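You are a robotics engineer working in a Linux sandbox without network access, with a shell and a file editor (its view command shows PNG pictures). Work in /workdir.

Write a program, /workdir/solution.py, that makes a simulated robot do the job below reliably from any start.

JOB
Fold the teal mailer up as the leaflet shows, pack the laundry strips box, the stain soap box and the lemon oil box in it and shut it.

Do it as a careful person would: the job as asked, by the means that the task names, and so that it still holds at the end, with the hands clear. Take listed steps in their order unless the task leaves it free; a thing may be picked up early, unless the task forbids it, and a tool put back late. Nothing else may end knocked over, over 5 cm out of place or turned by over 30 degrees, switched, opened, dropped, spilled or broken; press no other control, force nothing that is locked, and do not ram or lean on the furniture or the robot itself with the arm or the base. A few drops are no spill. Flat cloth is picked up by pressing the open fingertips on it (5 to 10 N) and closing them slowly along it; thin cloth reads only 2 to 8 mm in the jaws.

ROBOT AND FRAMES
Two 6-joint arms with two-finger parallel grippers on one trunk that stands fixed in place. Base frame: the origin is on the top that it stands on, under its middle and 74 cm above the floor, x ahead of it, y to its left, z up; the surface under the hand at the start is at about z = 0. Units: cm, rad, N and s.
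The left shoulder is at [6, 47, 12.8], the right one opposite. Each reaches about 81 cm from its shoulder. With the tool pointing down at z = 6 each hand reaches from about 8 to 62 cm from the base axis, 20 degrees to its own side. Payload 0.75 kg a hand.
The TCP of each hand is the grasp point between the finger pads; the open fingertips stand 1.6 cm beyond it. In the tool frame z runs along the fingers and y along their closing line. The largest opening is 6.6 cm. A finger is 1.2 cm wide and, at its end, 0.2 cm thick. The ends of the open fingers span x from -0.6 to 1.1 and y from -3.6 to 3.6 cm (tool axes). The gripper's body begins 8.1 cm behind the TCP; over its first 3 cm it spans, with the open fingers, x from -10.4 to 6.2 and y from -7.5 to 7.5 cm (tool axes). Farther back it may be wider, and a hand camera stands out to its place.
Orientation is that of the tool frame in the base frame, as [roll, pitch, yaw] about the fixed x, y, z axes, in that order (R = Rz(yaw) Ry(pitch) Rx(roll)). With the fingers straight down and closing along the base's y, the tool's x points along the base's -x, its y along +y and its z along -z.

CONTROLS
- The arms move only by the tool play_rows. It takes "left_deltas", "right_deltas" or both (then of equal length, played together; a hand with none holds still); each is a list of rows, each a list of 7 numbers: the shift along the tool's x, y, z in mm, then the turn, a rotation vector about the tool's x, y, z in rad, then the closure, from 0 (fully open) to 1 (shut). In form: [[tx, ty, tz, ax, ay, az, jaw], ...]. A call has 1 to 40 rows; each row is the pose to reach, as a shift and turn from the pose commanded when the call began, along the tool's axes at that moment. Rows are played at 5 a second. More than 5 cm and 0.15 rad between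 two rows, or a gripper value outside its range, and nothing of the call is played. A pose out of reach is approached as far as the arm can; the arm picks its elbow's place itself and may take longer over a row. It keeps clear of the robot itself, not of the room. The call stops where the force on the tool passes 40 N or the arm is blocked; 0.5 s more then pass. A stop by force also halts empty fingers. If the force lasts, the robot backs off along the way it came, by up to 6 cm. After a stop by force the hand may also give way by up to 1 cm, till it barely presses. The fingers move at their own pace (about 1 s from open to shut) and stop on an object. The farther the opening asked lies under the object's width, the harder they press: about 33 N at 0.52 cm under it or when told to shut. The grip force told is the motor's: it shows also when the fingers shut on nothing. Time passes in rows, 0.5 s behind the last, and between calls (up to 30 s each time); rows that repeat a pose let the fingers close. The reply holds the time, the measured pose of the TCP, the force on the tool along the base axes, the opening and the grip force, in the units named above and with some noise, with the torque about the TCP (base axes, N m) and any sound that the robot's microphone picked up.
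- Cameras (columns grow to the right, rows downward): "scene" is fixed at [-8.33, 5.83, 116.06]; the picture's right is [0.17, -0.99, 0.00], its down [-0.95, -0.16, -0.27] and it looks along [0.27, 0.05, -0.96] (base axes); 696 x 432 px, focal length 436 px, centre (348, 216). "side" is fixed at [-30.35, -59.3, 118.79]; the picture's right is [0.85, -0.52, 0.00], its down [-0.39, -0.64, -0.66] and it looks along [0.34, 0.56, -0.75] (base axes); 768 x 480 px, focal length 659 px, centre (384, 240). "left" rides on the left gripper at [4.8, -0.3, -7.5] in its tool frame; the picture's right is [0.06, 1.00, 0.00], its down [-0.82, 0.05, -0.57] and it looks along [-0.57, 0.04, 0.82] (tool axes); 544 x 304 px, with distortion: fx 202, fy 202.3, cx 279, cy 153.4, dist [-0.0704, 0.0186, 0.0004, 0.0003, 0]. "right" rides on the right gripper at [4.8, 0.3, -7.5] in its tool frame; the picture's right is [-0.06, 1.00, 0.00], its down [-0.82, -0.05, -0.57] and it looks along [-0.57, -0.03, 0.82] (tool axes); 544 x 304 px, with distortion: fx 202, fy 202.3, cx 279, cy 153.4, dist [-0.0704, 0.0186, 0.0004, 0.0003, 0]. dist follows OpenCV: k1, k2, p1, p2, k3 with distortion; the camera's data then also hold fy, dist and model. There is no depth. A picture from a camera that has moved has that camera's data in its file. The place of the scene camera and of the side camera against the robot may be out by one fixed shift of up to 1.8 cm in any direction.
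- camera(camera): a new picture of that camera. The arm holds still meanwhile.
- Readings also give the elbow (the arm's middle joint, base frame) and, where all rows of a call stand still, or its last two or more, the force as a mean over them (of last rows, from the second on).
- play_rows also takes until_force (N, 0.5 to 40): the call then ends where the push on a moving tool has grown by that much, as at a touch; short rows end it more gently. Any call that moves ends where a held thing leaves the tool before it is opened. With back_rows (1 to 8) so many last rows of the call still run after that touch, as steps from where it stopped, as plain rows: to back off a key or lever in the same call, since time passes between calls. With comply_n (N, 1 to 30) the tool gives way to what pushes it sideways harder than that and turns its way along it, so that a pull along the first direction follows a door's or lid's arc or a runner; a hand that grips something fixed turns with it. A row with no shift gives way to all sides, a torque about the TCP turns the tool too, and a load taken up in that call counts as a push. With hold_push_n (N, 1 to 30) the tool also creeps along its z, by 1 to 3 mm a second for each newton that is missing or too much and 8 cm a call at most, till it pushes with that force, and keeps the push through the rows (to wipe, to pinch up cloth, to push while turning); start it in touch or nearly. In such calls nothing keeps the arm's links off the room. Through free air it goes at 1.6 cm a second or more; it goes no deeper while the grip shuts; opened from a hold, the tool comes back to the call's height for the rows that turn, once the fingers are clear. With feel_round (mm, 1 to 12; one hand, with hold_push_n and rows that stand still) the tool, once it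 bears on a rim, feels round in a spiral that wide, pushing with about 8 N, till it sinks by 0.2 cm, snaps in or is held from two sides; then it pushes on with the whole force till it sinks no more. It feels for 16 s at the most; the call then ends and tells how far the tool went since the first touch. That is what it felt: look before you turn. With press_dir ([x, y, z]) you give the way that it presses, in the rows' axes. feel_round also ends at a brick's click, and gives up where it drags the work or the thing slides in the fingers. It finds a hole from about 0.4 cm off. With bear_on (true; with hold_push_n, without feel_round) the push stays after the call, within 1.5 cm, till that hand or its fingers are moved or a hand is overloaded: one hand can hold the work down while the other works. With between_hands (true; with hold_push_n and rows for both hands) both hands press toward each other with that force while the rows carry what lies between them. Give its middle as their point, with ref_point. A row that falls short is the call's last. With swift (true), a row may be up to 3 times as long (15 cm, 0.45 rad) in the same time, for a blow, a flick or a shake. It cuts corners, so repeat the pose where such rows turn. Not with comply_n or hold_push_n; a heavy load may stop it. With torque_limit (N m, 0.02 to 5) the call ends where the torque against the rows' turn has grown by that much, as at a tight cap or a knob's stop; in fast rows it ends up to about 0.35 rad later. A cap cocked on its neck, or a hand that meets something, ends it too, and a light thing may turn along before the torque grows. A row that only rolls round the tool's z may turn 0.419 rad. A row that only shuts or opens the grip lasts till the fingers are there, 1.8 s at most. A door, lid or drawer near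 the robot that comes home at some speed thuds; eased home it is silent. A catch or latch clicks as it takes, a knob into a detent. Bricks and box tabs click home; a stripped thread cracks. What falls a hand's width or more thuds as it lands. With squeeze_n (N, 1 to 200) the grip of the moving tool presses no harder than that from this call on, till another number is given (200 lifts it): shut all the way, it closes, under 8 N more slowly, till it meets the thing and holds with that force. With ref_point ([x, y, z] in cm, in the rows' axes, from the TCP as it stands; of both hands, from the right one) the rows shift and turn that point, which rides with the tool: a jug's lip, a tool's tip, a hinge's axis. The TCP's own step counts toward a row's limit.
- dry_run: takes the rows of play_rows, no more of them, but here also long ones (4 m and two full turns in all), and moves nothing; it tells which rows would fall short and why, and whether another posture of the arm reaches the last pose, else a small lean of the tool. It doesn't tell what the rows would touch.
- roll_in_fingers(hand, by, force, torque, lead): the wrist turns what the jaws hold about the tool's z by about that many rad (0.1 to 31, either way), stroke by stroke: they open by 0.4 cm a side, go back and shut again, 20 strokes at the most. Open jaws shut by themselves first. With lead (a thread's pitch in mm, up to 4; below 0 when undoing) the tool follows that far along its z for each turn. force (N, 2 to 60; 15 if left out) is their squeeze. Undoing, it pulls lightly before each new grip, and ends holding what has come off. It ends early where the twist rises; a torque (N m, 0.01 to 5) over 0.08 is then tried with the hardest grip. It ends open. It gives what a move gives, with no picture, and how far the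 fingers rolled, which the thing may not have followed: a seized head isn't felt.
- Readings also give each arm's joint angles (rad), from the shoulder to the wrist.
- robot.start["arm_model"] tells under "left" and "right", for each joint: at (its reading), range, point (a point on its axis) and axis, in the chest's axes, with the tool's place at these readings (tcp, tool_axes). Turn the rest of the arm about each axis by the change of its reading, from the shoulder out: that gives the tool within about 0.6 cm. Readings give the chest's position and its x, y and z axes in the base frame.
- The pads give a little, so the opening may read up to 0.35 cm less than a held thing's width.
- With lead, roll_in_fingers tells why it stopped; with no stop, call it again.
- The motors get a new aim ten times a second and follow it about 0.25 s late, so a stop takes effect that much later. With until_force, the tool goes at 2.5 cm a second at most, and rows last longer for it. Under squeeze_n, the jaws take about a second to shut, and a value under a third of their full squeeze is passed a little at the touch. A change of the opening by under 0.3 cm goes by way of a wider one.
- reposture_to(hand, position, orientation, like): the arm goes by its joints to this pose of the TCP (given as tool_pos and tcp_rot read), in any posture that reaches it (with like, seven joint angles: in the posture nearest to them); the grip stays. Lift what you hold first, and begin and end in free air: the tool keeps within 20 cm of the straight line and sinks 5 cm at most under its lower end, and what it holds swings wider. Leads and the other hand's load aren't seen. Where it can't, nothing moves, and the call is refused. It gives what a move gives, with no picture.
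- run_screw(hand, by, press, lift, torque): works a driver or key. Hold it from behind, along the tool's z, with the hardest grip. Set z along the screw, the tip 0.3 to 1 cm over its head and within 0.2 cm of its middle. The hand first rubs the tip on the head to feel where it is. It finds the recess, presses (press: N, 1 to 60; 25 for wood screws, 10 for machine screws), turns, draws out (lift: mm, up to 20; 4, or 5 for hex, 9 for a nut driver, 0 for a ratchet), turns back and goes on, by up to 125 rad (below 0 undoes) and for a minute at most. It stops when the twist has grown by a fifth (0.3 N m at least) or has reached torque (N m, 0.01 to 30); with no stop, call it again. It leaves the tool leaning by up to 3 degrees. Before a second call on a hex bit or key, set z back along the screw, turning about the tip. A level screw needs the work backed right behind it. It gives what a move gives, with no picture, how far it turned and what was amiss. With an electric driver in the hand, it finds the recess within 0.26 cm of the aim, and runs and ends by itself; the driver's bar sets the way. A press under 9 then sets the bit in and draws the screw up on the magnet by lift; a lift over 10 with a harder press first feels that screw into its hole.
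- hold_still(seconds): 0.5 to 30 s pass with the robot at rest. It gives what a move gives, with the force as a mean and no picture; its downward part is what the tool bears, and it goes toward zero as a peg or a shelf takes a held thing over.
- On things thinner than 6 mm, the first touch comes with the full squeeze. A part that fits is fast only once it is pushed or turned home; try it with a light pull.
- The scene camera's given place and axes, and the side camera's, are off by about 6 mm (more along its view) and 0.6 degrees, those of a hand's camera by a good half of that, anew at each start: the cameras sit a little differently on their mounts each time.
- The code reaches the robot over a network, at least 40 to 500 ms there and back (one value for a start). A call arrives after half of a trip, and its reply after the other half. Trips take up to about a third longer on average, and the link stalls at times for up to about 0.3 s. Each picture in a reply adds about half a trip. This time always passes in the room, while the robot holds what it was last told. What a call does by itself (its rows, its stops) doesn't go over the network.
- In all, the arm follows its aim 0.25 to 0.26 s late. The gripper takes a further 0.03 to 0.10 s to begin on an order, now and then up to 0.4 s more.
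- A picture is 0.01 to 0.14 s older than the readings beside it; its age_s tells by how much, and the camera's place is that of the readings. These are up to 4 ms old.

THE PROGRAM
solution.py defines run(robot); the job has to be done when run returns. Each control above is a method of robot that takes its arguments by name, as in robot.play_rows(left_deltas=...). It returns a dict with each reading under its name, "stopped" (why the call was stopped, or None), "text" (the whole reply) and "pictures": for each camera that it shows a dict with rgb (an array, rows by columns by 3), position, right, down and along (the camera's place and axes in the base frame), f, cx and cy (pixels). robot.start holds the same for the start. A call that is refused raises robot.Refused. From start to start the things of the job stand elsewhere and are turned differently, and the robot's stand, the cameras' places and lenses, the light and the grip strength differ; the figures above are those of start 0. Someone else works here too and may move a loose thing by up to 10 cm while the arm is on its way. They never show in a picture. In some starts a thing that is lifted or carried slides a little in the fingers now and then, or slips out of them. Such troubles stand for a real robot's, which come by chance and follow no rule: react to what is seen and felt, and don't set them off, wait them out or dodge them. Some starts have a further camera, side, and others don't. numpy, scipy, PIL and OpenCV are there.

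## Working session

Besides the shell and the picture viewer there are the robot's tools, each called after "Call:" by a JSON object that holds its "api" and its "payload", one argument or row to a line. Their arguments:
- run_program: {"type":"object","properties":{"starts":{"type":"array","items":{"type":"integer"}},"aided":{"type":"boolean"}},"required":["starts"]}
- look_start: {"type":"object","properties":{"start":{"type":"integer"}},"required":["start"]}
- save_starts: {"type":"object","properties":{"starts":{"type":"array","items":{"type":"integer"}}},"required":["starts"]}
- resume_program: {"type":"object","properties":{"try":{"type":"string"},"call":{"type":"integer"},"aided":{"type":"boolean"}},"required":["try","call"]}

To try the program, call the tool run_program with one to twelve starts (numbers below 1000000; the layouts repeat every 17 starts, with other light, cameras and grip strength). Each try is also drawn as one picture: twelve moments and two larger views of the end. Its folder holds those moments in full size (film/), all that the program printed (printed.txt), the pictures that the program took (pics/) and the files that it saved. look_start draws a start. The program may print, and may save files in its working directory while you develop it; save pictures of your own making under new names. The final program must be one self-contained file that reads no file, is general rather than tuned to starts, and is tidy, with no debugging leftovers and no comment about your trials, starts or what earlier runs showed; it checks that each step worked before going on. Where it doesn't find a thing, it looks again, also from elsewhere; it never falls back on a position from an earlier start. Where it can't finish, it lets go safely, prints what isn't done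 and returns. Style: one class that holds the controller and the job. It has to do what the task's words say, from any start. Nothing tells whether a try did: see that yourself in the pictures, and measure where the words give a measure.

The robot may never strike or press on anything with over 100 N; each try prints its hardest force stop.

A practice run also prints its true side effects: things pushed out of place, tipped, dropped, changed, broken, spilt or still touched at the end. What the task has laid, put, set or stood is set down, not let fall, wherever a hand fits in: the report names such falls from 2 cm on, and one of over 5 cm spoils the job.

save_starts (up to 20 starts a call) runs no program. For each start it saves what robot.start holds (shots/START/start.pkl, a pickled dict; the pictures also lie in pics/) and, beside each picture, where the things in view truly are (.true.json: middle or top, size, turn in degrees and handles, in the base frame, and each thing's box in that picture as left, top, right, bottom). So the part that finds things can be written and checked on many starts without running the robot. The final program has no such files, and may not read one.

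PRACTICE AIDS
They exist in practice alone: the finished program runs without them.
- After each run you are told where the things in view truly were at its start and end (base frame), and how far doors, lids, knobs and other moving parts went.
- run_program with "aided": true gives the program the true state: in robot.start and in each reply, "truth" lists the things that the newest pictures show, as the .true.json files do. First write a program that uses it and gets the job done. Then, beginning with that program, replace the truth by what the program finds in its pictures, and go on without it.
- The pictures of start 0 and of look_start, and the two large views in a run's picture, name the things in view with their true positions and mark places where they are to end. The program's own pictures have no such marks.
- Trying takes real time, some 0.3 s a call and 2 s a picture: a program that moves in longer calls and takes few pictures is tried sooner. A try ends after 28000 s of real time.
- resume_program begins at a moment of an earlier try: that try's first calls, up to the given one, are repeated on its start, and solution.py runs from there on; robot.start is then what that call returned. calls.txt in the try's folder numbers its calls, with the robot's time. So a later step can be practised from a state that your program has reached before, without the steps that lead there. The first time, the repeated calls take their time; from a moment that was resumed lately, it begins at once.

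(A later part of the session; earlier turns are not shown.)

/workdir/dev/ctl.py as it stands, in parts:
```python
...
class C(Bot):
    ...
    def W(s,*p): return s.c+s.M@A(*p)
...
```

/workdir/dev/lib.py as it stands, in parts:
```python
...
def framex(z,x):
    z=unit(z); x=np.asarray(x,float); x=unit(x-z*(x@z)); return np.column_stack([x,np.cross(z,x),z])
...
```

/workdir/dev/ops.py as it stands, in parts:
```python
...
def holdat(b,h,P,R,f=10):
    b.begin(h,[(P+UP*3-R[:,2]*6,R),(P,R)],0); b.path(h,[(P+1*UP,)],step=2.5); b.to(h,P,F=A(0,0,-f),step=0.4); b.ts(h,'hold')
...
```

```bash
cd /workdir; cat dev/nav.py dev/ops.py dev/exp.py
```

```text
from ctl import *
import vis
HULL=A([(0,0,1.2,.5),(0,0,0,1),(0,0,-1.5,1.6),(0,0,-3.2,2.2),(0,0,-5.2,2.9),(-9,0,-11.8,3.0),(-5,0,-12.5,1.8),(5.4,0,-8.2,1.2),(-1,0,-11.5,3.3),(-1,0,-16,3.3),(0,0,-20,3.6)]+[(x,y,-8.6,1.4) for x in(-.8,1.8) for y in(-6.6,-4.6,-2.6,2.6,4.6,6.6)])
QLO=A(-3.0,-1.75,0.15,-2.98,-1.78,-2.98); QHI=A(3.0,1.18,2.75,2.98,2.15,2.98)
def _grid(pts,d=1.5):
    lo,hi=pts[:,:2].min(0),pts[:,:2].max(0); poly=pts[:,:2].astype(np.float32)
    G=[(u,v,.15) for u in np.arange(lo[0]+.3,hi[0],d) for v in np.arange(lo[1]+.3,hi[1],d) if cv2.pointPolygonTest(poly,(float(u),float(v)),False)>0]
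    return np.vstack([A(G).reshape(-1,3)]+[np.linspace(a,b,int(np.linalg.norm(a-b)/d)+1,endpoint=False) for a,b in zip(pts,np.roll(pts,-1,0))])
GRID={n:_grid(p[3]) for n,p in vis.PAN.items()}
def spheres(h,q,w=0):
    ax,pt,P,R=axes_points(h,q); S=[P+HULL[:,:3]@R.T,np.linspace(pt[3],pt[2],7)[1:]]; r=[HULL[:,3],np.full(6,3.8)]
    if w>1: S.append(P+A([(0,k*(w/2+y),z) for k in(1,-1) for y,z in((0,1.2),(.6,-1),(1,-3.5))])@R.T); r.append([.5,1.1,1.7]*2)
    return np.vstack(S),np.concatenate(r)
def gap(a,b): return (np.linalg.norm(a[0][:,None]-b[0],axis=2)-a[1][:,None]-b[1]).min()
OTHER={'left':'right','right':'left'}
class N(C):
    def __init__(s,robot):
        super().__init__(robot); s.ang={}
    def look(s,tag='',cams=('scene',)):
        for c in cams:
            p=s.pic(c); s.shots.append((tag,c,p,dict(s.cur),dict((k,v) for k,v in s.last.items() if k not in('pictures','truth','text'))))
            s.ang.update({v:s.cur['teal mailer '+k]['now'] for k,v in SHORT.items() if 'teal mailer '+k in s.cur})
        m=s.T['teal mailer']; s.frame_m()
        s.log(s.n,tag,'M',m['centre'][:2],m['yaw'],m['tilt'] or '',' '.join(f"{k}={v:.0f}" for k,v in s.ang.items() if abs(v-getattr(s,'told',{}).get(k,0))>=1)); s.told=dict(s.ang)
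    def cloud(s):
        X=np.vstack([GRID[n]@R.T+t for n,(R,t) in vis.frames(s.ang).items()]); return s.c+X@s.M.T,np.full(len(X),0.3)
    def track(s,h,poses):
        """joint path for poses, on the wrist branch with the most room"""
        best=(-9,None)
        for flip in(False,True):
            Q=[ik(h,poses[0][0]-poses[0][1]@TIP,poses[0][1],flip)]
            for p in poses[1:]:
                if Q[-1] is not None: Q.append(ikn(h,p[0]-p[1]@TIP,p[1],Q[-1]))
            if Q[-1] is None: raise ValueError(f'{h} cannot reach {poses[len(Q)-1][0]}')
            Q=np.unwrap(A(Q),axis=0); m=min((Q-QLO).min(),(QHI-Q).min(),np.abs(Q[:,4]).min()-0.22,0.3)-0.01*flip
            if m>best[0]: best=(m,Q)
        return best
    def dense(s,pts,a=None):
        out=[]; a=a or pts[0]
        for w in pts:
            b=(a[0] if w[0] is None else A(w[0]),a[1] if len(w)<2 or w[1] is None else w[1]); d=lg(a[1].T@b[1]); n=int(max(np.linalg.norm(b[0]-a[0])/2,np.linalg.norm(d)/.1))+1
            out+=[(a[0]+(b[0]-a[0])*j/n,a[1]@rv(d*j/n)) for j in range(1,n+1)]; a=b
        return out
    def room(s,h,q0,q1,obs,w):
        S=[spheres(h,q0+(q1-q0)*t,w) for t in np.linspace(0,1,16)]
        g=A([min(gap(a,obs),(a[0][:,2]-a[1]).min()-1.5) for a in S]); return (g-np.minimum(np.linspace(g[0]-.3,g[0]+12,16),np.minimum(np.linspace(g[-1]+12,g[-1]-.3,16),2.5))).min()
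    def goq(s,h,q):
        _,_,P,R=axes_points(h,q); P=P+R@TIP; s.fs[h]=np.clip(s.fs[h]+(q-s.q[h])/0.003,-1,1); s.q[h]=q; j=q*(A(-1,1,1,-1,1,-1) if h=='left' else 1)
        s.aim[h]=(P,R); s.goto(h,*s.motor(h,P,R),like=[float(x) for x in(j[0],j[1],0,*j[2:])])
    def reach_q(s,h,q,w=None):
        o=OTHER[h]; a,c=s.cloud(),spheres(o,s.q[o],6.6*(1-s.jaw[o])); obs=np.vstack([a[0],c[0]]),np.r_[a[1],c[1]]; q0=s.q[h]; ww=max(w or 0,6.6*(1-s.jaw[h]))
        via=[]
        if s.room(h,q0,q,obs,ww)<0:
            sg=1 if h=='left' else -1; cands=[]
            for t in(0.5,0,1):
                for up in(0.3,0.6):
                    for out in(0,0.35): cands.append([q0+(q-q0)*t+A(sg*out,-up,0,0,0,0)])
            cands+=[[q0+A(sg*out,-up,0,0,0,0),q+A(sg*out,-up,0,0,0,0)] for up in(0.25,0.5) for out in(0,0.3)]
            sc=[min(s.room(h,x,y,obs,ww) for x,y in zip([q0]+v,v+[q])) for v in cands]; k=next((i for i,x in enumerate(sc) if x>=0),int(np.argmax(sc))); via=cands[k]
            if sc[k]<0: s.log('  tight transit',h,round(sc[k],1))
        for v in via: s.goq(h,v)
        s.goq(h,q)
        if w is not None and abs(jw(w)-s.jaw[h])>0.01: s.jaws(h,w)
    def begin(s,h,pts,w=None):
        """go to pts[0] in a posture from which all pts can be run"""
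        m,Q=s.track(h,s.dense(pts))
        if m<0: s.log('  joint margin',h,round(m,2),Q.min(0),Q.max(0),np.abs(Q[:,4]).min().round(2))
        s.reach_q(h,Q[0],w)
    def go(s,h,P,R,w=None): s.begin(h,[(A(P),R)],w)
    def park(s,h): s.go(h,A(30,42 if h=='left' else -28,24),DOWN)
from nav import *
def dirv(a): return A(-np.cos(rad(a)),np.sin(rad(a)))
def nout(a): return A(-np.sin(rad(a)),-np.cos(rad(a)))
class Plane:
    """2-D work plane: s along 'inward' direction e, z up; tool slanted about its closing line"""
    def __init__(s,b,h,origin,e,slant=0):
        s.o=b.W(*origin,0); s.e=b.M@A(*e,0); s.ax=np.cross(UP,s.e); s.h=h
        side=s.ax*np.sign(s.ax@(s.o-SH[h])); z=-UP*np.cos(rad(slant))+side*np.sin(rad(slant))
        s.R0=min((frame(z,k*s.e) for k in(1,-1)),key=lambda R:abs(ik(h,s.o,R)[5]))
    def pose(s,Q,E,w=None,finger=0):
        """finger=1: Q is the pad tip of the outer finger"""
        if finger: Q=Q-finger*nout(E)*w/2
        return s.o+s.e*Q[0]+UP*Q[1],rv(s.ax*rad(E-90))@s.R0,w
def ang(b,n): return b.ang[n]
def enter(b,pl,H,th,Lp=6.9,depth=2.8):
    h=pl.h; t=max(46,th); Ed=H+dirv(th)*Lp-nout(t)*0.7
    p=pl.pose(Ed+dirv(t)*3+A(0,3),t); b.go(h,p[0],p[1],2.6)
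    b.path(h,[pl.pose(Ed+dirv(t)*1.5,t),pl.pose(Ed-dirv(t)*depth,t),pl.pose(H+dirv(t)*(Lp-depth),t,0)]); b.jaws(h,0); return t
HAND={1:'right',-1:'left'}
def swept(b,h,pts):
    S=[spheres(h,q,p[2] if len(p)>2 and p[2] else 0) for p in pts for q in[ik(h,p[0]-p[1]@TIP,p[1])]]; return np.vstack([a[0] for a in S]),np.concatenate([a[1] for a in S])
def hold(b,s,u,v,avoid,f=10):
    """hand of side s presses the base at (u,v), in the attitude with the most room"""
    h=HAND[s]; P=b.W(u,v,0.55); X,r=b.cloud(); X=X[X[:,2]>1.2]; card=X,np.full(len(X),0.2); best=(-99,)
    for ln in(0,8,16,24,32,40):
        for az in(0,-30,30)[:3 if ln else 1]:
            z=b.M@A(-s*np.cos(rad(az))*np.sin(rad(ln)),np.sin(rad(az))*np.sin(rad(ln)),-np.cos(rad(ln)))
            for ro in range(0,360,20):
                R=framex(z,Rz(rad(ro))[:,0]); Q=[ik(h,p-R@TIP,R) for p in(P,P+UP-z*9)]
                if Q[0] is None or Q[1] is None: continue
                Q=A(Q); m=min((Q-QLO).min(),(QHI-Q).min(),Q[:,4].min()-0.3,Q[:,2].min()-0.65)
                if m<0.03: continue
                S=spheres(h,Q[0]); sc=min(gap(S,card),gap(S,avoid)-1.5,2)-0.01*ln-0.05*abs(Q[0][5])
                if sc>best[0]: best=(sc,R,ln,az,ro)
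    R=best[1]; b.log('  hold',np.round(best[0],1),best[2:])
    b.begin(h,[(P+UP-R[:,2]*9,R),(P,R)],0); b.path(h,[(P+1*UP,)],step=2.5); b.to(h,P,F=A(0,0,-f),step=0.4); b.ts(h,'hold')
def leave(b,h,d=9):
    P,R=b.aim[h]; b.path(h,[(P+UP,),(P+UP-R[:,2]*d,)],step=2.5); b.park(h)
def ear(b,s,k,th,top=150,r=4.2,hh=3.2):
    """side s, k=+1 back / -1 front"""
    h=HAND[s]; H=A(s*10,k*6.4,0.15); w=A(0,k*np.cos(rad(th)),np.sin(rad(th))); n=A(0,-k*np.sin(rad(th)),np.cos(rad(th))); e0=A(s,0,0); pts=[]; R=None
    for ph in np.linspace(-25,top,15):
        P=b.W(*(H+hh*w+r*(np.cos(rad(ph))*e0+np.sin(rad(ph))*n)))
        if k>0: az=rad(np.interp(ph,[45,top],[-5,65])); el=rad(np.interp(ph,[10,65,top],[38,65,62])); z=A(-s*np.cos(az)*np.cos(el),np.sin(az)*np.cos(el),-np.sin(el)); x=A(0,0,-1)
        else: z=A(-s*0.2,np.interp(ph,[60,top],[0.35,0]),-1); x=A(0.3*s,1,0)
        pts.append((P,b.M@framex(z,x)))
    P,R=pts[0]; pre=[(P-R[:,2]*6+UP*2,R),(P-R[:,2]*4,R)]; b.begin(h,pre+pts,0); b.path(h,pre[1:]+pts,step=1.2); b.ts(h,'ear'); b.look('ear',('scene',))
    P,R=pts[-1]; b.path(h,pts[-2:-7:-1]+[(pts[-6][0]+b.M@A(s*3,0,0),),(pts[-6][0]+b.M@A(s*8,0,8),)])

def carry(b,h,c,yaw,th,u=0,r=4.6):
    """pinch the standing front wall and slide the mailer"""
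    pl=Plane(b,h,(u,-6.4),(0,1),slant=12); H=A(0,.15); P,R,_=pl.pose(H+dirv(th)*r,th)
    b.go(h,P-R[:,2]*8,R,3.5); b.to(h,P); b.jaws(h,0)
    T=Rz(rad(yaw))@b.M.T; P2=A(*c,0)+T@(P-b.c); b.to(h,P2,T@R); b.jaws(h,3.5); b.to(h,P2-(T@R)[:,2]*8); b.park(h); b.look('moved',('scene',)); b.frame_m()
def edge(b,h,H,d,Lp,slant=0,t0=2.6,top=55,cl=1.3,f=12):
    """H hinge point (u,v), d outward"""
    M=b.M; H=b.W(*H,0.15); d=M@A(*d,0); ax=np.cross(d,UP)
    z=rv(d*rad(slant))@-UP; R=min((frame(z,s*d) for s in(1,-1)),key=lambda R:abs(ik(h,H,R)[5])); R=rv(-ax*rad(t0))@R
    P=H+d*(Lp+0.3-3.3); P[2]=0.6*abs(np.sin(rad(slant)))+0.3
    b.go(h,P+5*UP,R,6.6); b.to(h,P+0.8*UP); b.to(h,P,F=A(0,0,-f),step=0.3); b.ts(h,'down')
    dz=b.now(h)[0][2]-P[2]; P=P-d*0.4
    b.path(h,[(P,R,6.6-cl)]*3,F=A(0,0,-f)); b.log('grip',b.last[h+'_gripper_force'])
    b.path(h,[(H+rv(ax*rad(a))@(P-H),rv(ax*rad(a))@R) for a in np.arange(3,top+.1,3)],F=A(0,0,-f)); g=b.last[h+'_gripper_force']; b.ts(h,f'top {g}')
    b.path(h,[(H+rv(ax*rad(a))@(P-H)+UP*dz,rv(ax*rad(a))@R) for a in np.arange(top,top-28,-4)]); b.to(h,w=6.6)
    b.by(h,-b.aim[h][1][:,2]*3+UP*4); b.look('rel',(h,)); return g>2
def chain(o,T,r,t=None):
    t=T/2 if t is None else t
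    return A(0,.15)+7.09*dirv(o)+0.67*dirv(o+t)+r*dirv(o+T)
def sidewall(b,s,r=4.0):
    h=HAND[s]; k='R' if s>0 else 'L'; pl=Plane(b,h,(s*10.33,0),(-s,0)); T0=b.ang.get(k+'t',0)+b.ang[k+'i']; o0=b.ang.get(k+'o',0); pts=[]
    for o in np.linspace(o0,90,19):
        T=T0+(50-T0)*(o-o0)/(90-o0); th=o+T; E=np.interp(th,[45,100],[46,68]); d=np.interp(th,[45,85],[1.5,6.7-r])
        Q=chain(o,T,6.7)-d*dirv(max(th,E+24))+nout(th)*0.35; w=np.interp(th,[70,125],[0,6.6])
        pts.append(pl.pose(Q,E,w,-1))
    P,R,_=pts[0]; pre=[(P-pl.e*2+UP*5,R,0),(P-pl.e*2,R,0)]; p2=[]
    for T in np.linspace(50,180,27)[1:]:
        E=np.interp(T,[120,175],[68,90]); Q=chain(90,T,r)+nout(90+T)*0.17; w=min(6.6,(Q[0]+0.17)/np.sin(rad(E))); p2.append(pl.pose(Q,E,w,-1))
    hold(b,-s,-s*4,0,swept(b,h,(pts+p2)[::3])); b.begin(h,pre+pts+p2,0); b.path(h,pre[1:]); cams=('side',h)
    for seg in(pts[:10],pts[10:],p2[:8],p2[8:16],p2[16:22],p2[22:]): b.path(h,seg); b.ts(h); b.look('sw',cams)
    b.jaws(h,0); b.log(b.last[h+'_grip_width']); b.look('shut',cams)
def holdat(b,h,P,R,f=10):
    b.begin(h,[(P+UP*3-R[:,2]*6,R),(P,R)],0); b.path(h,[(P+1*UP,)],step=2.5); b.to(h,P,F=A(0,0,-f),step=0.4); b.ts(h,'hold')
def backwall(b,tops=(140,152,162,170,176)):
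    h='left'; P=b.W(14.5,-2.5,0.55); holdat(b,'right',P,b.M@framex((-0.74,0.1,-0.67),(0,0,-1)))
    pl=Plane(b,h,(2,6.4),(0,-1),slant=15); H=A(0,.15); B0=b.ang['B']; pts=[]
    def at(a):
        r=np.interp(a,[100,150],[22.5,8]); Q=H+dirv(a)*r+nout(a)*0.15 if a>90 else H+dirv(a)*26+A(-0.15,-3.5)
        return pl.pose(Q,np.interp(a,[100,140],[90,82]),np.interp(a,[120,140],[6.6,2]),1)
    P,R,_=at(B0-7); pre=[(P+UP*6,R,6.6),(P,R,6.6)]; seq=lambda a,c:[at(x) for x in np.linspace(a,c,int(abs(a-c)/4)+2)[1:]]
    b.begin(h,pre+seq(B0,176),6.6); b.path(h,pre[1:]); a=B0-7
    for c in(100,)+tops: b.path(h,seq(a,c),step=2); a=c; b.ts(h); b.look(str(c),('side','scene'))
    b.path(h,seq(a,85),step=2); b.by(h,(0,0,6)); b.park(h); leave(b,'right'); b.look('end',('side','scene',))
def frontwall(b,tops=(140,155,165,174)):
    h='left'; pl=Plane(b,h,(0,-6.4),(0,1),slant=20); H=A(0,.15); r=4.1
    pin=lambda a:pl.pose(H+dirv(a)*r,a)
    prs=lambda a:pl.pose(H+dirv(a)*r+nout(a)*0.15,np.interp(a,[90,130],[90,78]),np.interp(a,[90,125],[0.5,3.8]),1)
    seq=lambda f,a,c:[f(x) for x in np.linspace(a,c,int(abs(a-c)/4)+2)[1:]]
    hold(b,1,7,2.5,swept(b,h,seq(prs,90,175)[::3]))
    t=enter(b,pl,H,b.ang['F']); b.path(h,seq(pin,t,90)); b.path(h,[prs(90)]*2); a=90
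    for c in tops: b.path(h,seq(prs,a,c)); a=c; b.ts(h); b.look(str(c),('side',h))
    b.path(h,seq(prs,a,110)+[pl.pose(H+dirv(90)*r,90,4),pl.pose(H+dirv(90)*10,90,4)]); b.park(h); leave(b,'right'); b.look('end',('side','scene'))
from ops import *
def go(b):
    L='left'; b.look('start',('side','scene'))
    pl=Plane(b,L,(2,-6.4),(0,1),slant=22); H=A(0,.15); b.path(L,[pl.pose(H+dirv(46)*4.1,46)]); b.jaws(L,2.6); b.path(L,[pl.pose(H+dirv(25)*7.5+A(0,1),46),pl.pose(H+dirv(25)*9+A(0,5),46)])
    b.park(L); b.look('free',('scene',L))
    backwall(b); frontwall(b)
```

```bash
cd /workdir; cat dev/vis.py dev/fake.py dev/mkf.py dev/view.py; ls start0/pics pics | head -40
```

```text
from lib import *
from scipy.ndimage import map_coordinates
MID=0.15
def _half(pts): return pts+[(-u,v) for u,v in pts[::-1]]
def _panels():
    P={}
    def add(n,par,piv,ax,pts): P[n]=(par,A(*piv,MID),A(*ax,0),A([(u,v,MID) for u,v in pts]))
    add('base',None,(0,0),(1,0),_half([(10.33,-6.4),(10.33,6.4)]))
    add('F','base',(0,-6.4),(-1,0),_half([(0.01,-12.3),(0.7,-12.6),(1.0,-13.3),(10,-13.3),(10,-6.4)]))
    add('B','base',(0,6.4),(1,0),_half([(10,6.4),(10,13.5)]))
    add('Lid','B',(0,13.5),(1,0),_half([(9.2,13.5),(9.2,25.97)]))
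    add('Tk','Lid',(0,25.97),(1,0),_half([(8.65,25.97),(8.65,30.4),(8.4,31.4),(7.7,32.1),(6.65,32.4)]))
    ear=[(10,6.75),(15.4,6.75),(15.75,7.1),(15.75,11.7),(13.45,12.95),(10,13.2)]
    wing=[(9.2,13.9),(10.6,14.35),(11.45,14.8),(12.7,15.8),(13.8,17.1),(14.7,18.4),(15.2,19.2),(15.2,23.2),(9.2,25.3)]
    for s,n in((1,'R'),(-1,'L')):
        m=lambda pts,t=1:[(s*u,t*v) for u,v in pts][::s*t]
        add(n+'o','base',(s*10.33,0),(0,-s),m([(10.33,-6.45),(17.42,-6.45),(17.42,6.45),(10.33,6.45)]))
        add(n+'t',n+'o',(s*17.42,0),(0,-s),m([(17.42,-6.1),(18.09,-6.1),(18.09,6.1),(17.42,6.1)]))
        add(n+'i',n+'t',(s*18.09,0),(0,-s),m([(18.09,-6.05),(24.8,-5.75),(24.8,5.75),(18.09,6.05)]))
        add('e'+n+'F','F',(s*10,0),(0,-s),m(ear,-1)); add('e'+n+'B','B',(s*10,0),(0,-s),m(ear))
        add('w'+n,'Lid',(s*9.2,0),(0,-s),m(wing))
    return P
PAN=_panels()
def frames(ang):
    F={}
    for n,(par,piv,ax,pts) in PAN.items():
        if par is None: F[n]=(np.eye(3),np.zeros(3)); continue
        R0,t0=F[par]; R=rv(ax*rad(ang.get(n,0))); F[n]=(R0@R,t0+R0@(piv-R@piv))
    return F
def teal(rgb):
    x=cv2.GaussianBlur(rgb.astype(np.float32),(0,0),0.6); return ((x[...,1]+x[...,2])/2-x[...,0])/(x[...,1]+12),x.max(2)
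def flat_edges(step=0.6):
    X=[];N=[]
    polys=[p[3][:,:2].astype(np.float32) for p in PAN.values()]
    for pts in polys:
        for a,b in zip(pts,np.roll(pts,-1,0)):
            L=np.linalg.norm(b-a); d=(b-a)/L; n=A(d[1],-d[0]); k=max(1,int(L/step))
            for t in(np.arange(k)+.5)/k:
                x=a+(b-a)*t
                if all(cv2.pointPolygonTest(q,tuple(map(float,x+n*e)),False)<0 for q in polys for e in(0.1,0.5,0.9)): X.append([*x,0.3]); N.append([*n,0])
    return A(X),A(N)
EX,EN=flat_edges()
def find_edges(p,T,X,N,rng):
    """nearest teal->not teal step along the normal"""
    t,br=T; d=X-p['position']; z=d@p['along']; ok=(z>1)&(np.linalg.norm(d,axis=1)<z*2.1)
    z0=np.where(ok,1,np.nan); uv=proj(p,X); tang=proj(p,X+0.05*np.cross([0,0,1],N))-uv; n=np.stack([tang[:,1],-tang[:,0]],1); n/=np.linalg.norm(n,axis=1)[:,None]
    n*=np.sign(((proj(p,X+0.05*N)-uv)*n).sum(1))[:,None]
    s=np.arange(-rng-3,rng+3.01,0.5); G=uv[:,None]+n[:,None]*s[None,:,None]-0.5
    v=map_coordinates(t,[G[...,1],G[...,0]],order=1,cval=np.nan); w=map_coordinates(br,[G[...,1],G[...,0]],order=1,cval=np.nan)
    inner,outer=v[:,:-12],v[:,12:]; c=(v[:,5:-7]-v[:,7:-5])
    good=(inner>0.33)&(outer<0.12)&(w[:,12:]>0.75*w[:,:-12])&(w[:,12:]>55)
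    c=np.where(good,c,-1); c[~np.isfinite(c)]=-1; k=np.argmax(c*(1-0.3*np.abs(s[6:-6])/rng),1); i=np.arange(len(X))
    ok&=c[i,k]>0.04
    mid=(inner[i,k]+outer[i,k])/2; seg=v[i[:,None],k[:,None]+np.arange(13)]
    pos=s[k]+0.5*(np.clip((seg-outer[i,k][:,None])/(inner[i,k]-outer[i,k])[:,None],0,1)[:,1:-1].sum(1)+0.5)
    return ok,uv+n*pos[:,None],n
def moved(p,x):
    q=dict(p); R=rv(x[3:]); q['position']=p['position']+x[:3]
    for k in('right','down','along'): q[k]=R@p[k]
    return q
from scipy.optimize import least_squares
def fit_cam(p,c,a,x=None,ranges=(25,16,10,6,4,3)):
    T=teal(p['rgb']); X=c+EX@Rz(a).T; N=EN@Rz(a).T; x=np.zeros(6) if x is None else x
    for rng in ranges:
        ok,m,n=find_edges(moved(p,x),T,X,N,rng)
        f=lambda x:np.r_[((proj(moved(p,x),X[ok])-m[ok])*n[ok]).sum(1),x/A(2,2,2,.1,.1,.1)*(1 if rng<7 else 4)]
        r=least_squares(f,x,loss='cauchy',f_scale=max(0.5,rng/6)); x=r.x
    return x,ok.sum(),np.median(np.abs(r.fun[:-6])),np.sqrt(np.diag(np.linalg.inv(r.jac.T@r.jac)))*0.5,(X[ok],m[ok],n[ok])
def draw(p,c,a,ang={},im=None,k=1,col=(255,0,255)):
    im=cv2.resize(p['rgb'][:,:,::-1],None,fx=k,fy=k) if im is None else im
    for n,(R,t) in frames(ang).items():
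        pts=PAN[n][3]; X=np.concatenate([np.linspace(u,v,6) for u,v in zip(pts,np.roll(pts,-1,0))]); X=c+(X@R.T+t)@Rz(a).T
        d=X-p['position']; ok=np.linalg.norm(d,axis=1)<2.1*(d@p['along']); uv=(proj(p,X)*k-.5).round().astype(int)
        for i in range(len(X)-1):
            if ok[i] and ok[i+1]: cv2.line(im,tuple(uv[i].tolist()),tuple(uv[i+1].tolist()),col,1)
    return im
"""kinematics-only stand-in: checks reach, joint ranges and hand clearance of dev/exp.py"""
import sys,os,pickle,traceback; sys.path.insert(0,'/workdir/dev')
from lib import *
import ctl,exp,vis,nav
def hull(p,R): return p+nav.HULL[:,:3]@R.T,nav.HULL[:,3]
class Fake:
    def __init__(s,d):
        s.start=pickle.load(open(d,'rb')); s.l={k:v for k,v in s.start.items() if k not in('pictures',)}; s.n=0
        s.p={h:(A(s.l[h+'_tool_pos']),Rot.from_euler('xyz',s.l[h+'_tcp_rot']).as_matrix()) for h in SH}; s.warn={}
        s.q={h:canon(h,s.l[h+'_joint angles']) for h in SH}
        T={t['name']:t for t in s.l['truth']}; m=T['teal mailer']; s.c,s.M=A(*m['centre'][:2],0),Rz(rad(m['yaw']))
        s.ang={v:T['teal mailer '+k]['now'] for k,v in SHORT.items() if 'teal mailer '+k in T}
    def card(s,h,p,R):
        a,ra=hull(p,R); a=(a[1:]-s.c)@s.M; ra=ra[1:]
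        for n,(Rp,t) in vis.frames(s.ang).items():
            x=(a-t)@Rp; poly=vis.PAN[n][3][:,:2].astype(np.float32)
            for i in np.where(np.abs(x[:,2]-.15)<ra)[0]:
                d=np.hypot(max(0,-cv2.pointPolygonTest(poly,(float(x[i,0]),float(x[i,1])),True)),x[i,2]-.15)-ra[i]
                if d<-0.2 and i>0: s.warn[s.n,h,n]=min((round(float(d),1),int(i)+1),s.warn.get((s.n,h,n),(9,0)))
    def set(s,h,p,R,like=None):
        q=ctl.ikn(h,p,R,s.q[h] if like is None else canon(h,like)); s.p[h]=(p,R); s.card(h,p,R)
        if q is None: print('call',s.n,h,'unreachable',p); return
        jump=like is None and np.abs(q-s.q[h]).max()>0.5; s.q[h]=q
        if jump or abs(q[3])>2.9 or abs(q[5])>2.9 or not .25<abs(q[4])<2.15 or q[1]>1.2 or q[2]<0.3: s.warn[s.n,h,'q']=np.round(q,2)
        j=q*(A(-1,1,1,-1,1,-1) if h=='left' else 1); s.l[h+'_joint angles']=[j[0],j[1],0,*j[2:]]; s.l[h+'_tool_pos']=p; s.l[h+'_tcp_rot']=Rot.from_matrix(R).as_euler('xyz')
        (a,ra),(b,rb)=hull(*s.p['left']),hull(*s.p['right']); d=(np.linalg.norm(a[:,None]-b,axis=2)-ra[:,None]-rb).min()
        if d<1.5: s.warn[s.n,'clear']=min(round(d,1),s.warn.get((s.n,'clear'),9))
        a,ra=hull(p,R); z=(a[1:,2]-ra[1:]).min()
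        if z<0.0: s.warn[s.n,h,'table']=round(z,1)
    def reposture_to(s,hand,position,orientation,**k): s.n+=1; s.set(hand,A(position),Rot.from_euler('xyz',orientation).as_matrix(),k.get('like')); return dict(s.l)
    def play_rows(s,**k):
        s.n+=1; p0=dict(s.p)
        for h in SH:
            for r in k.get(h+'_deltas',[]): s.set(h,p0[h][0]+p0[h][1]@A(r[:3])/10,p0[h][1]@rv(r[3:6])); s.l[h+'_grip_width']=6.6*(1-r[6])
        return dict(s.l)
    def hold_still(s,**k): s.n+=1; return dict(s.l)
    def camera(s,camera): s.n+=1; return dict(truth=s.l.get('truth'),pictures={camera:None})
if __name__=='__main__':
    os.chdir('/workdir/tmp'); f=Fake(sys.argv[1] if len(sys.argv)>1 else 'fake.pkl'); b=nav.N(f)
    try: exp.go(b)
    except Exception: print(traceback.format_exc()[-600:])
    print(''.join(l for l in open('log.txt') if l.startswith('  ')),'calls',f.n); print('; '.join(f"{' '.join(map(str,k))} {v}" for k,v in f.warn.items()))
"""fake start from the last look of a run"""
import sys,pickle,glob
S=pickle.load(open(glob.glob(f'/workdir/runs/{int(sys.argv[1]):03d}_*')[0]+'/shots.pkl','rb')); T={}
for s in S: T.update(s[3])
sys.path.insert(0,'/workdir/dev'); from lib import SHORT
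for k,v in SHORT.items():
    for a in sys.argv[2:]:
        if a.split('=')[0]==v: T['teal mailer '+k]=dict(name='teal mailer '+k,now=float(a.split('=')[1]))
d=dict(S[-1][4]); d['truth']=list(T.values()); pickle.dump(d,open('/workdir/tmp/fake.pkl','wb'))
import sys,pickle,glob,os,numpy as np,cv2
def latest(): return sorted(glob.glob('/workdir/runs/*'),key=os.path.getmtime)[-1]
def crop(p,c,size,out):
    d=np.array(c,float)-p['position']; z=d@p['along']; u=p['cx']+p['f']*(d@p['right'])/z; v=p['cy']+p['f']*(d@p['down'])/z
    r=size/2*p['f']/z; k=out[0]/(2*r)
    M=np.array([[k,0,out[0]/2-k*u],[0,k,out[1]/2-k*v]])
    return cv2.warpAffine(p['rgb'],M,out,flags=cv2.INTER_CUBIC)
if __name__=='__main__':
    import argparse
    ap=argparse.ArgumentParser(); ap.add_argument('-r',default=None); ap.add_argument('-s',type=float,default=70); ap.add_argument('-c',default=None); ap.add_argument('-n',type=int,default=3); ap.add_argument('-w',type=int,default=440); ap.add_argument('-i',default=None); ap.add_argument('-k',default=None); ap.add_argument('-q',action='store_true')
    a=ap.parse_args(); d=latest() if a.r is None else glob.glob(f'/workdir/runs/{int(a.r):03d}_*')[0]
    if not a.q: print(d); print(open(d+'/log.txt').read())
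    S=pickle.load(open(d+'/shots.pkl','rb')); out=(a.w,int(a.w*0.7)); T=[]; c=[20,10,3]
    if a.k: S=[s for s in S if s[1] in a.k.split(',')]
    if a.i: S=eval('S['+a.i+']') if ':' in a.i else [S[int(i)] for i in a.i.split(',')]
    for tag,cam,p,tr,last in S:
        if 'teal mailer' in tr: c=np.array(tr['teal mailer']['centre'])+[3,0,4]
        if a.c: c=eval(a.c)
        if cam in('scene','side'): im=crop(p,c,a.s,out)
        else:
            im=p['rgb'][::-1,::-1]; w=int(im.shape[0]/0.7); x=(im.shape[1]-w)//2; im=cv2.resize(im[:,x:x+w],out,interpolation=cv2.INTER_CUBIC)
        im=(255*(im[:,:,::-1]/255.)**0.75).astype(np.uint8).copy(); cv2.putText(im,f'{tag} {cam}',(4,16),0,0.55,(0,0,255),2); T.append(im)
    while len(T)%a.n: T.append(T[0]*0)
    cv2.imwrite('/workdir/tmp/v.png',np.vstack([np.hstack(T[i:i+a.n]) for i in range(0,len(T),a.n)]))
pics:

start0/pics:
000_left.json
000_left.png
000_right.json
000_right.png
000_scene.json
000_scene.png
000_side.json
000_side.png
```

View /workdir/start0/pics/000_scene.png

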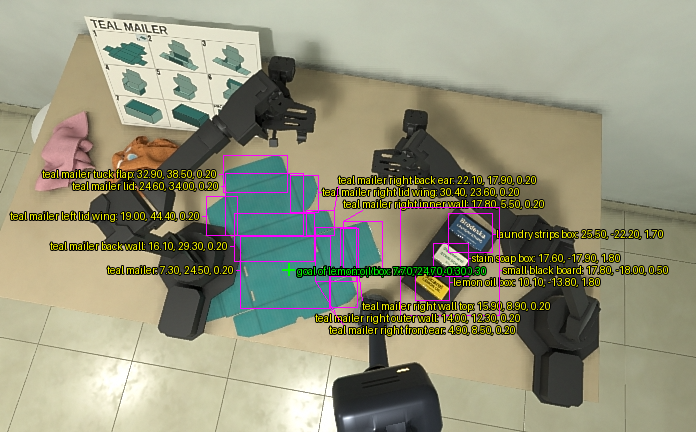

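View /workdir/start0/pics/000_side.png

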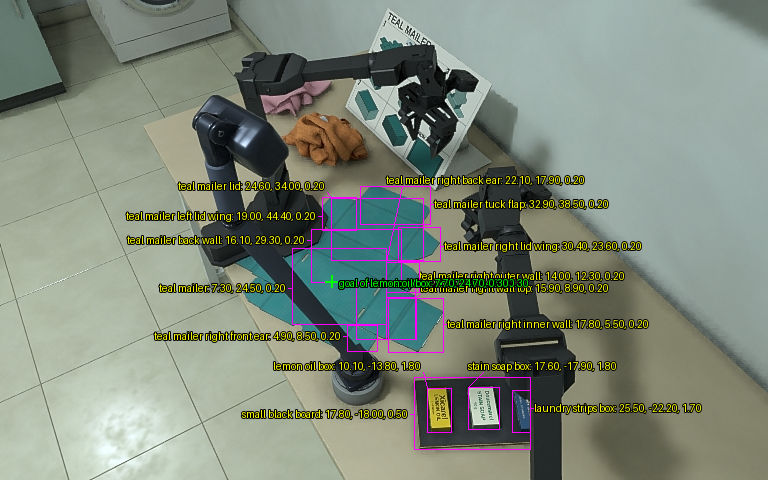

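```bash
cd /workdir; python - <<'E'
import re
s=open('dev/ops.py').read()
s=s.replace("P=b.W(14.5,-2.5,0.55); holdat(b,'right',P,b.M@framex((-0.74,0.1,-0.67),(0,0,-1)))","P=b.W(20,-3,0.55); holdat(b,'right',P,b.M@framex((-0.42,0.0,-0.9),(0,0,-1)))")
open('dev/ops.py','w').write(s)
E
python dev/fake.py; cat dev/exp.py
```

```text
  hold 1.6 (32, 0, 120)
 calls 66
14 left Tk (-1.4, 2); 42 right table -0.4; 45 left F (-0.9, 2)
from ops import *
def go(b):
    L='left'; b.look('start',('side','scene'))
    pl=Plane(b,L,(2,-6.4),(0,1),slant=22); H=A(0,.15); b.path(L,[pl.pose(H+dirv(46)*4.1,46)]); b.jaws(L,2.6); b.path(L,[pl.pose(H+dirv(25)*7.5+A(0,1),46),pl.pose(H+dirv(25)*9+A(0,5),46)])
    b.park(L); b.look('free',('scene',L))
    backwall(b); frontwall(b)
```

Call:
{"api": "resume_program", "payload": {
  "try": "024_start2",
  "call": 75,
  "aided": true
}}

```text
start 2: the program ran to its end; ended at 163 s after 66 calls; force stops 2, the hardest at 49 N; side effects: none; picture: runs/029_start2/film.png
truly, at the start (base frame, cm): teal mailer middle [10.8, 20.3, 0.2], turned -111.0 degrees; laundry strips box middle [27.7, -22.1, 1.7], turned -76.0 degrees; teal mailer inside top [11.2, 20.2, 0.3], turned -111.0 degrees; stain soap box middle [18.9, -24.3, 1.8], turned -76.0 degrees; lemon oil box middle [10.7, -26.4, 1.8], turned -76.0 degrees; teal mailer tuck flap middle [38.0, 9.8, 0.2], turned to -0.0 degrees (shut 90.0, open 0.0); teal mailer lid middle [29.2, 13.2, 0.2], turned to -0.0 degrees (shut 90.0, open 0.0); teal mailer right lid wing middle [25.0, 2.1, 0.2], turned to 0.0 degrees (shut 90.0, open 0.0); teal mailer left lid wing middle [33.6, 24.2, 0.2], turned to 0.0 degrees (shut 90.0, open 0.0); teal mailer back wall middle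 [20.1, 16.7, 0.2], turned to -0.0 degrees (shut 90.0, open 0.0); small black board middle [19.2, -24.3, 0.5], turned -76.0 degrees; teal mailer right back ear middle [15.3, 4.8, 0.2], turned to 0.0 degrees (shut 90.0, open 0.0); teal mailer left back ear middle [24.6, 28.8, 0.2], turned to 0.0 degrees (shut 90.0, open 0.0); teal mailer right outer wall middle [5.8, 7.4, 0.2], turned to 0.0 degrees (shut 90.0, open 0.0); teal mailer left outer wall middle [15.9, 33.3, 0.2], turned to 0.0 degrees (shut 90.0, open 0.0); teal mailer right wall top middle [4.4, 3.8, 0.2], turned to 0.0 degrees (shut 90.0, open 0.0)
truly, at the end (base frame, cm): teal mailer middle [31.9, 17.1, 0.2], turned -118.0 degrees; laundry strips box middle [27.9, -22.4, 1.7], turned -77.0 degrees; teal mailer inside top [32.3, 16.9, 0.3], turned -118.0 degrees; stain soap box middle [19.0, -24.5, 1.8], turned -77.0 degrees; lemon oil box middle [10.7, -26.5, 1.8], turned -77.0 degrees; teal mailer left lid wing middle [40.0, 26.3, 12.7], turned to 0.3 degrees (shut 90.0, open 0.0); teal mailer tuck flap middle [32.2, 17.0, 21.1], turned to -41.5 degrees (shut 90.0, open 0.0); teal mailer left front ear middle [29.4, 33.1, 0.7], turned to 0.1 degrees (shut 90.0, open 0.0); small black board middle [19.3, -24.5, 0.5], turned -77.0 degrees; teal mailer left inner wall middle [42.2, 36.2, 0.2], turned to -0.1 degrees (shut 90.0, open 0.0); teal mailer left wall top middle [40.4, 32.8, 0.2], turned to -0.2 degrees (shut 90.0, open 0.0); teal mailer lid middle [34.4, 15.8, 12.6], turned to 27.6 degrees (shut 90.0, open 0.0); teal mailer left outer wall middle [38.5, 29.4, 0.2], turned to 0.2 degrees (shut 90.0, open 0.0); orange t-shirt middle [33.6, 62.3, 3.1]; teal mailer left back ear middle [44.0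, 25.2, 3.6], turned to -12.8 degrees (shut 90.0, open 0.0); teal mailer front wall middle [23.2, 21.8, 0.8], turned to 9.8 degrees (shut 90.0, open 0.0)
truly, parts that move: teal mailer tuck flap turns from 90 (shut) to 0 (open) degrees: -0 at the start, -110 to -0 on the way, -41.5 at the end; teal mailer lid turns from 90 (shut) to 0 (open) degrees: -0 at the start, -0 to 50 on the way, 27.6 at the end; teal mailer right lid wing turns from 90 (shut) to 0 (open) degrees: 0 at the start, -1 to 9 on the way, 1.5 at the end; teal mailer left lid wing turns from 90 (shut) to 0 (open) degrees: 0 at the start, 0 to 0.3 on the way, 0.3 at the end; teal mailer back wall turns from 90 (shut) to 0 (open) degrees: -0 at the start, -0 to 147.7 on the way, 94.8 at the end; teal mailer right back ear turns from 90 (shut) to 0 (open) degrees: 0 at the start, -26.2 to 0.7 on the way, -11.5 at the end; teal mailer left back ear turns from 90 (shut) to 0 (open) degrees: 0 at the start, -12.8 to 0.2 on the way, -12.8 at the end; teal mailer right outer wall turns from 90 (shut) to 0 (open) degrees: 0 at the start, -1.9 to 7.8 on the way, -0 at the end
```

```bash
cd /workdir; python dev/view.py -k side -s 70 -n 4 -w 380
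```

```text
/workdir/runs/029_start2
2 start M [22.1, 14.4] -103.0  F=56 B=58
8 free M [23.0, 14.3] -103.0  
11 hold r uvz [20.21 -3.05  0.62] err [ 0.21 -0.05  0.07] r [ 0.3 -0.4  0.3] F [ 6. -0. 19.] w 0.0
15  l uvz [ 1.91 -0.55 22.38] err [-0.09  0.11  0.05] r [0.6 0.1 0.1] F [2. 3. 2.] w 6.56
17 100 M [23.0, 14.3] -103.0  B=98 Lid=2
  STOPPED 18 play_rows stopped in row 11 (left hand): the force on the tool passed its limit at 49 N (the readings are from after the stop); the commanded pose is now the measured one
18  l uvz [ 2.51 -3.98 10.64] err [0. 0. 0.] r [0. 0. 0.] F [2. 3. 2.] w 4.71
20 140 M [26.6, 12.7] -112.0  F=27 B=139 eRB=-6 Tk=-53 Lid=5
  STOPPED 21 play_rows stopped in row 6 (left hand): the force on the tool passed its limit at 40 N (the readings are from after the stop); the commanded pose is now the measured one
21  l uvz [ 3.97 -5.28  8.6 ] err [0. 0. 0.] r [0. 0. 0.] F [-0.  1.  3.] w 3.83
23 152 M [30.2, 10.9] -108.0  B=144 eRB=-17 Tk=-63 Lid=14
24  l uvz [ 1.72 -9.54  4.  ] err [0.55 0.33 1.1 ] r [ 1.4 -1.4 -0.7] F [1. 1. 5.] w 2.1
26 162 M [32.2, 12.3] -104.0  B=145 Tk=-95 Lid=40
27  l uvz [  2.9  -11.36   2.96] err [0.57 0.46 1.14] r [ 1.3 -1.3 -0.4] F [2. 2. 7.] w 2.11
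29 170 M [32.1, 12.3] -104.0 3 F=18 Tk=-101 Lid=44
30  l uvz [  2.84 -11.62   2.07] err [0.54 0.22 1.07] r [ 1.  -1.1 -0.4] F [-1.  0.  7.] w 2.11
32 176 M [32.0, 12.3] -104.0 12 F=14 Tk=-110 Lid=45
39 end M [29.9, 12.2] -113.0  eLB=-8 Tk=-48
  hold -0.9 (8, -30, 220)
42 hold r uvz [6.45 1.27 2.72] err [-0.55 -1.23  2.17] r [-0.3  2.3  1.4] F [10. -3. 27.] w 0.0
   47 left hand out of reach, approached as far as the arm can row 3 (row 3: the arm can't take that pose from this posture; short by 0.6 cm and 0.017 rad)
49  l uvz [ 0.98 -3.83  6.9 ] err [ 0.98 -2.33  3.6 ] r [37.3 -3.3 -0.1] F [-5. -8.  6.] w 3.78
51 140 M [33.3, 17.1] -112.0 7 Ro=7 F=-0 B=147 eRF=7 eRB=-23 Tk=-78 wR=-0 Lid=50
52  l uvz [ 7.   -4.19  6.66] err [ 1.2  -1.98  4.25] r [37.4 -4.3 -0.2] F [-5. -7. 11.] w 3.78
54 155 M [33.3, 17.1] -112.0 4 Ro=5 eRF=4 eRB=-22 Tk=-90
55  l uvz [ 7.24 -3.56  6.4 ] err [ 1.44 -1.62  4.65] r [37.5 -4.8 -0. ] F [-4. -4. 12.] w 3.78
57 165 M [33.3, 17.1] -112.0 3 eRF=3 Tk=-98
58  l uvz [ 7.06 -2.82  6.21] err [ 1.25 -1.03  5.09] r [38.3 -4.7  0.1] F [-6. -5. 15.] w 3.74
60 174 M [33.3, 17.1] -113.0 1 Ro=2 eRF=2 Tk=-105
66 end M [31.9, 17.1] -118.0  F=10 eLB=-13 Tk=-42 Lid=28
```

View /workdir/tmp/v.png

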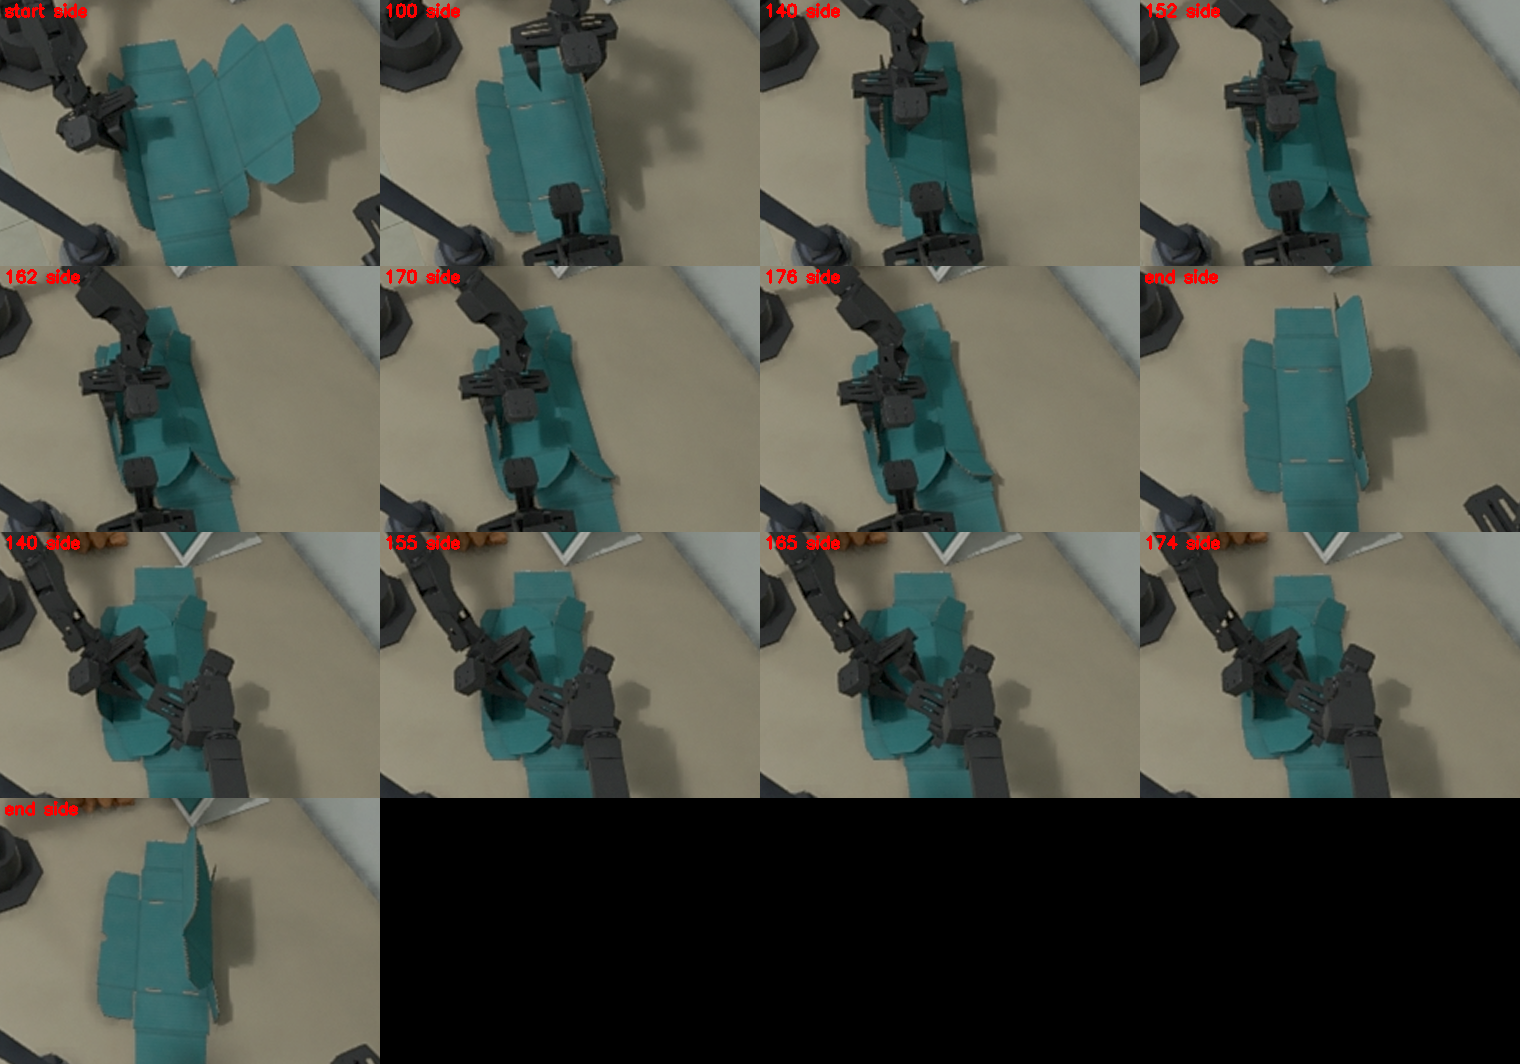

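```bash
cd /workdir; cat runs/028_start2/log.txt; ls runs/028_start2; sed -n 125,150p runs/028_start2/calls.txt | cut -c1-150; python dev/view.py -r 28 -q -i 0:8 -n 4 -w 380 -s 50
```

```text
1 start M [26.6, 10.9] -91.0  F=73 B=54 eRB=77 eRF=73 eLB=82 eLF=78
5 down l uvz [-21.95  -0.31   0.35] err [-0.15 -0.31  0.05] r [-0.5  0.3 -0.1] F [-5. -7. 31.] w 6.53
grip 16.4
7 top 6.5 l uvz [-19.97   0.33   3.64] err [-0.05  0.33  0.72] r [ 1.6 -0.6  1.4] F [-7. -5. 30.] w 5.39
  STOPPED 8 play_rows stopped in row 4 (left hand): the held thing left the tool; the commanded pose is now the measured one
11 rel M [26.2, 10.2] -93.0  F=68 Li=20 Lt=-1
13 lifted M [26.2, 10.2] -93.0  
  hold 1.4 (24, -30, 100)
16 hold r uvz [ 4.3  -0.06  0.28] err [ 0.3  -0.06 -0.27] r [-0.8 -0.6  0.1] F [ 2.  1. 16.] w 0.0
20  l uvz [-17.63   0.1    9.5 ] err [-0.2   0.1   0.03] r [0.3 0.  0.3] F [-1. -1. -2.] w 1.08
22 sw M [26.3, 10.3] -93.0  Li=52 Lt=12 Lo=29
23  l uvz [-10.13   0.11   9.53] err [0.03 0.21 0.08] r [ 0.4 -0.2  0.2] F [-3. -2.  1.] w 6.55
25 sw M [26.3, 10.3] -93.0  F=67 eLF=85 Li=60 Lo=79
26  l uvz [-6.39  0.06  9.5 ] err [1.69 0.16 2.55] r [ 1.7 -3.8  0.8] F [ 1. -4. 32.] w 4.73
28 sw M [26.3, 10.3] -93.0  B=55 eLB=104 eLF=106 Li=58 Lo=96
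  STOPPED 29 play_rows stopped in row 5 (left hand): the force on the tool passed its limit at 40 N (the readings are from after the stop); the commanded pose is now the measured one
29  l uvz [-5.58  0.1   9.49] err [0. 0. 0.] r [0. 0. 0.] F [-2. -2.  4.] w 4.65
31 sw M [26.3, 10.3] -93.0  F=64 B=56 eLB=116 eLF=128 Li=48 Lt=9 Lo=103
  STOPPED 32 play_rows stopped in row 6 (left hand): the force on the tool passed its limit at 46 N (the readings are from after the stop); the commanded pose is now the measured one
32  l uvz [-5.41  0.16  9.09] err [0. 0. 0.] r [0. 0. 0.] F [-0.  1.  4.] w 3.98
34 sw M [26.3, 10.3] -93.0  F=61 eLB=121 eLF=126 Li=54 Lt=11 Lo=104
  STOPPED 35 play_rows stopped in row 7 (left hand): the force on the tool passed its limit at 47 N (the readings are from after the stop); the commanded pose is now the measured one
35  l uvz [-5.8   0.26  8.31] err [0. 0. 0.] r [0. 0. 0.] F [1. 1. 4.] w 1.68
37 sw M [26.3, 10.3] -93.0  F=58 eLB=123 eLF=125 Li=60 Lt=13
0.0
40 shut M [26.3, 10.3] -93.0  F=57 B=56 eLB=130 eLF=131 Li=56 Lt=11 Lo=107
44 open M [26.3, 10.3] -93.0  F=55 B=53 eLB=82 eLF=78 Li=34 Lt=1
49 end M [26.3, 10.3] -93.0  Lo=58
calls.txt
film
film.png
log.txt
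pics
printed.txt
shots.pkl
solution.py
state.pkl
125 184.3 s reposture_to
126 186.2 s play_rows
127 188.5 s reposture_to
128 188.6 s camera
129 189.1 s camera
130 190.7 s reposture_to
131 192.5 s play_rows
132 193.9 s play_rows
133 195.1 s play_rows
134 196.7 s play_rows
135 201.5 s play_rows
136 202.8 s play_rows
137 203.6 s play_rows
138 205.2 s play_rows
139 205.2 s camera
140 207.0 s reposture_to
141 207.1 s camera
142 209.6 s reposture_to
143 211.0 s play_rows
144 212.2 s play_rows
145 213.9 s reposture_to
146 215.7 s play_rows
147 217.3 s play_rows
148 220.6 s play_rows
149 220.6 s camera
150 220.7 s camera
```

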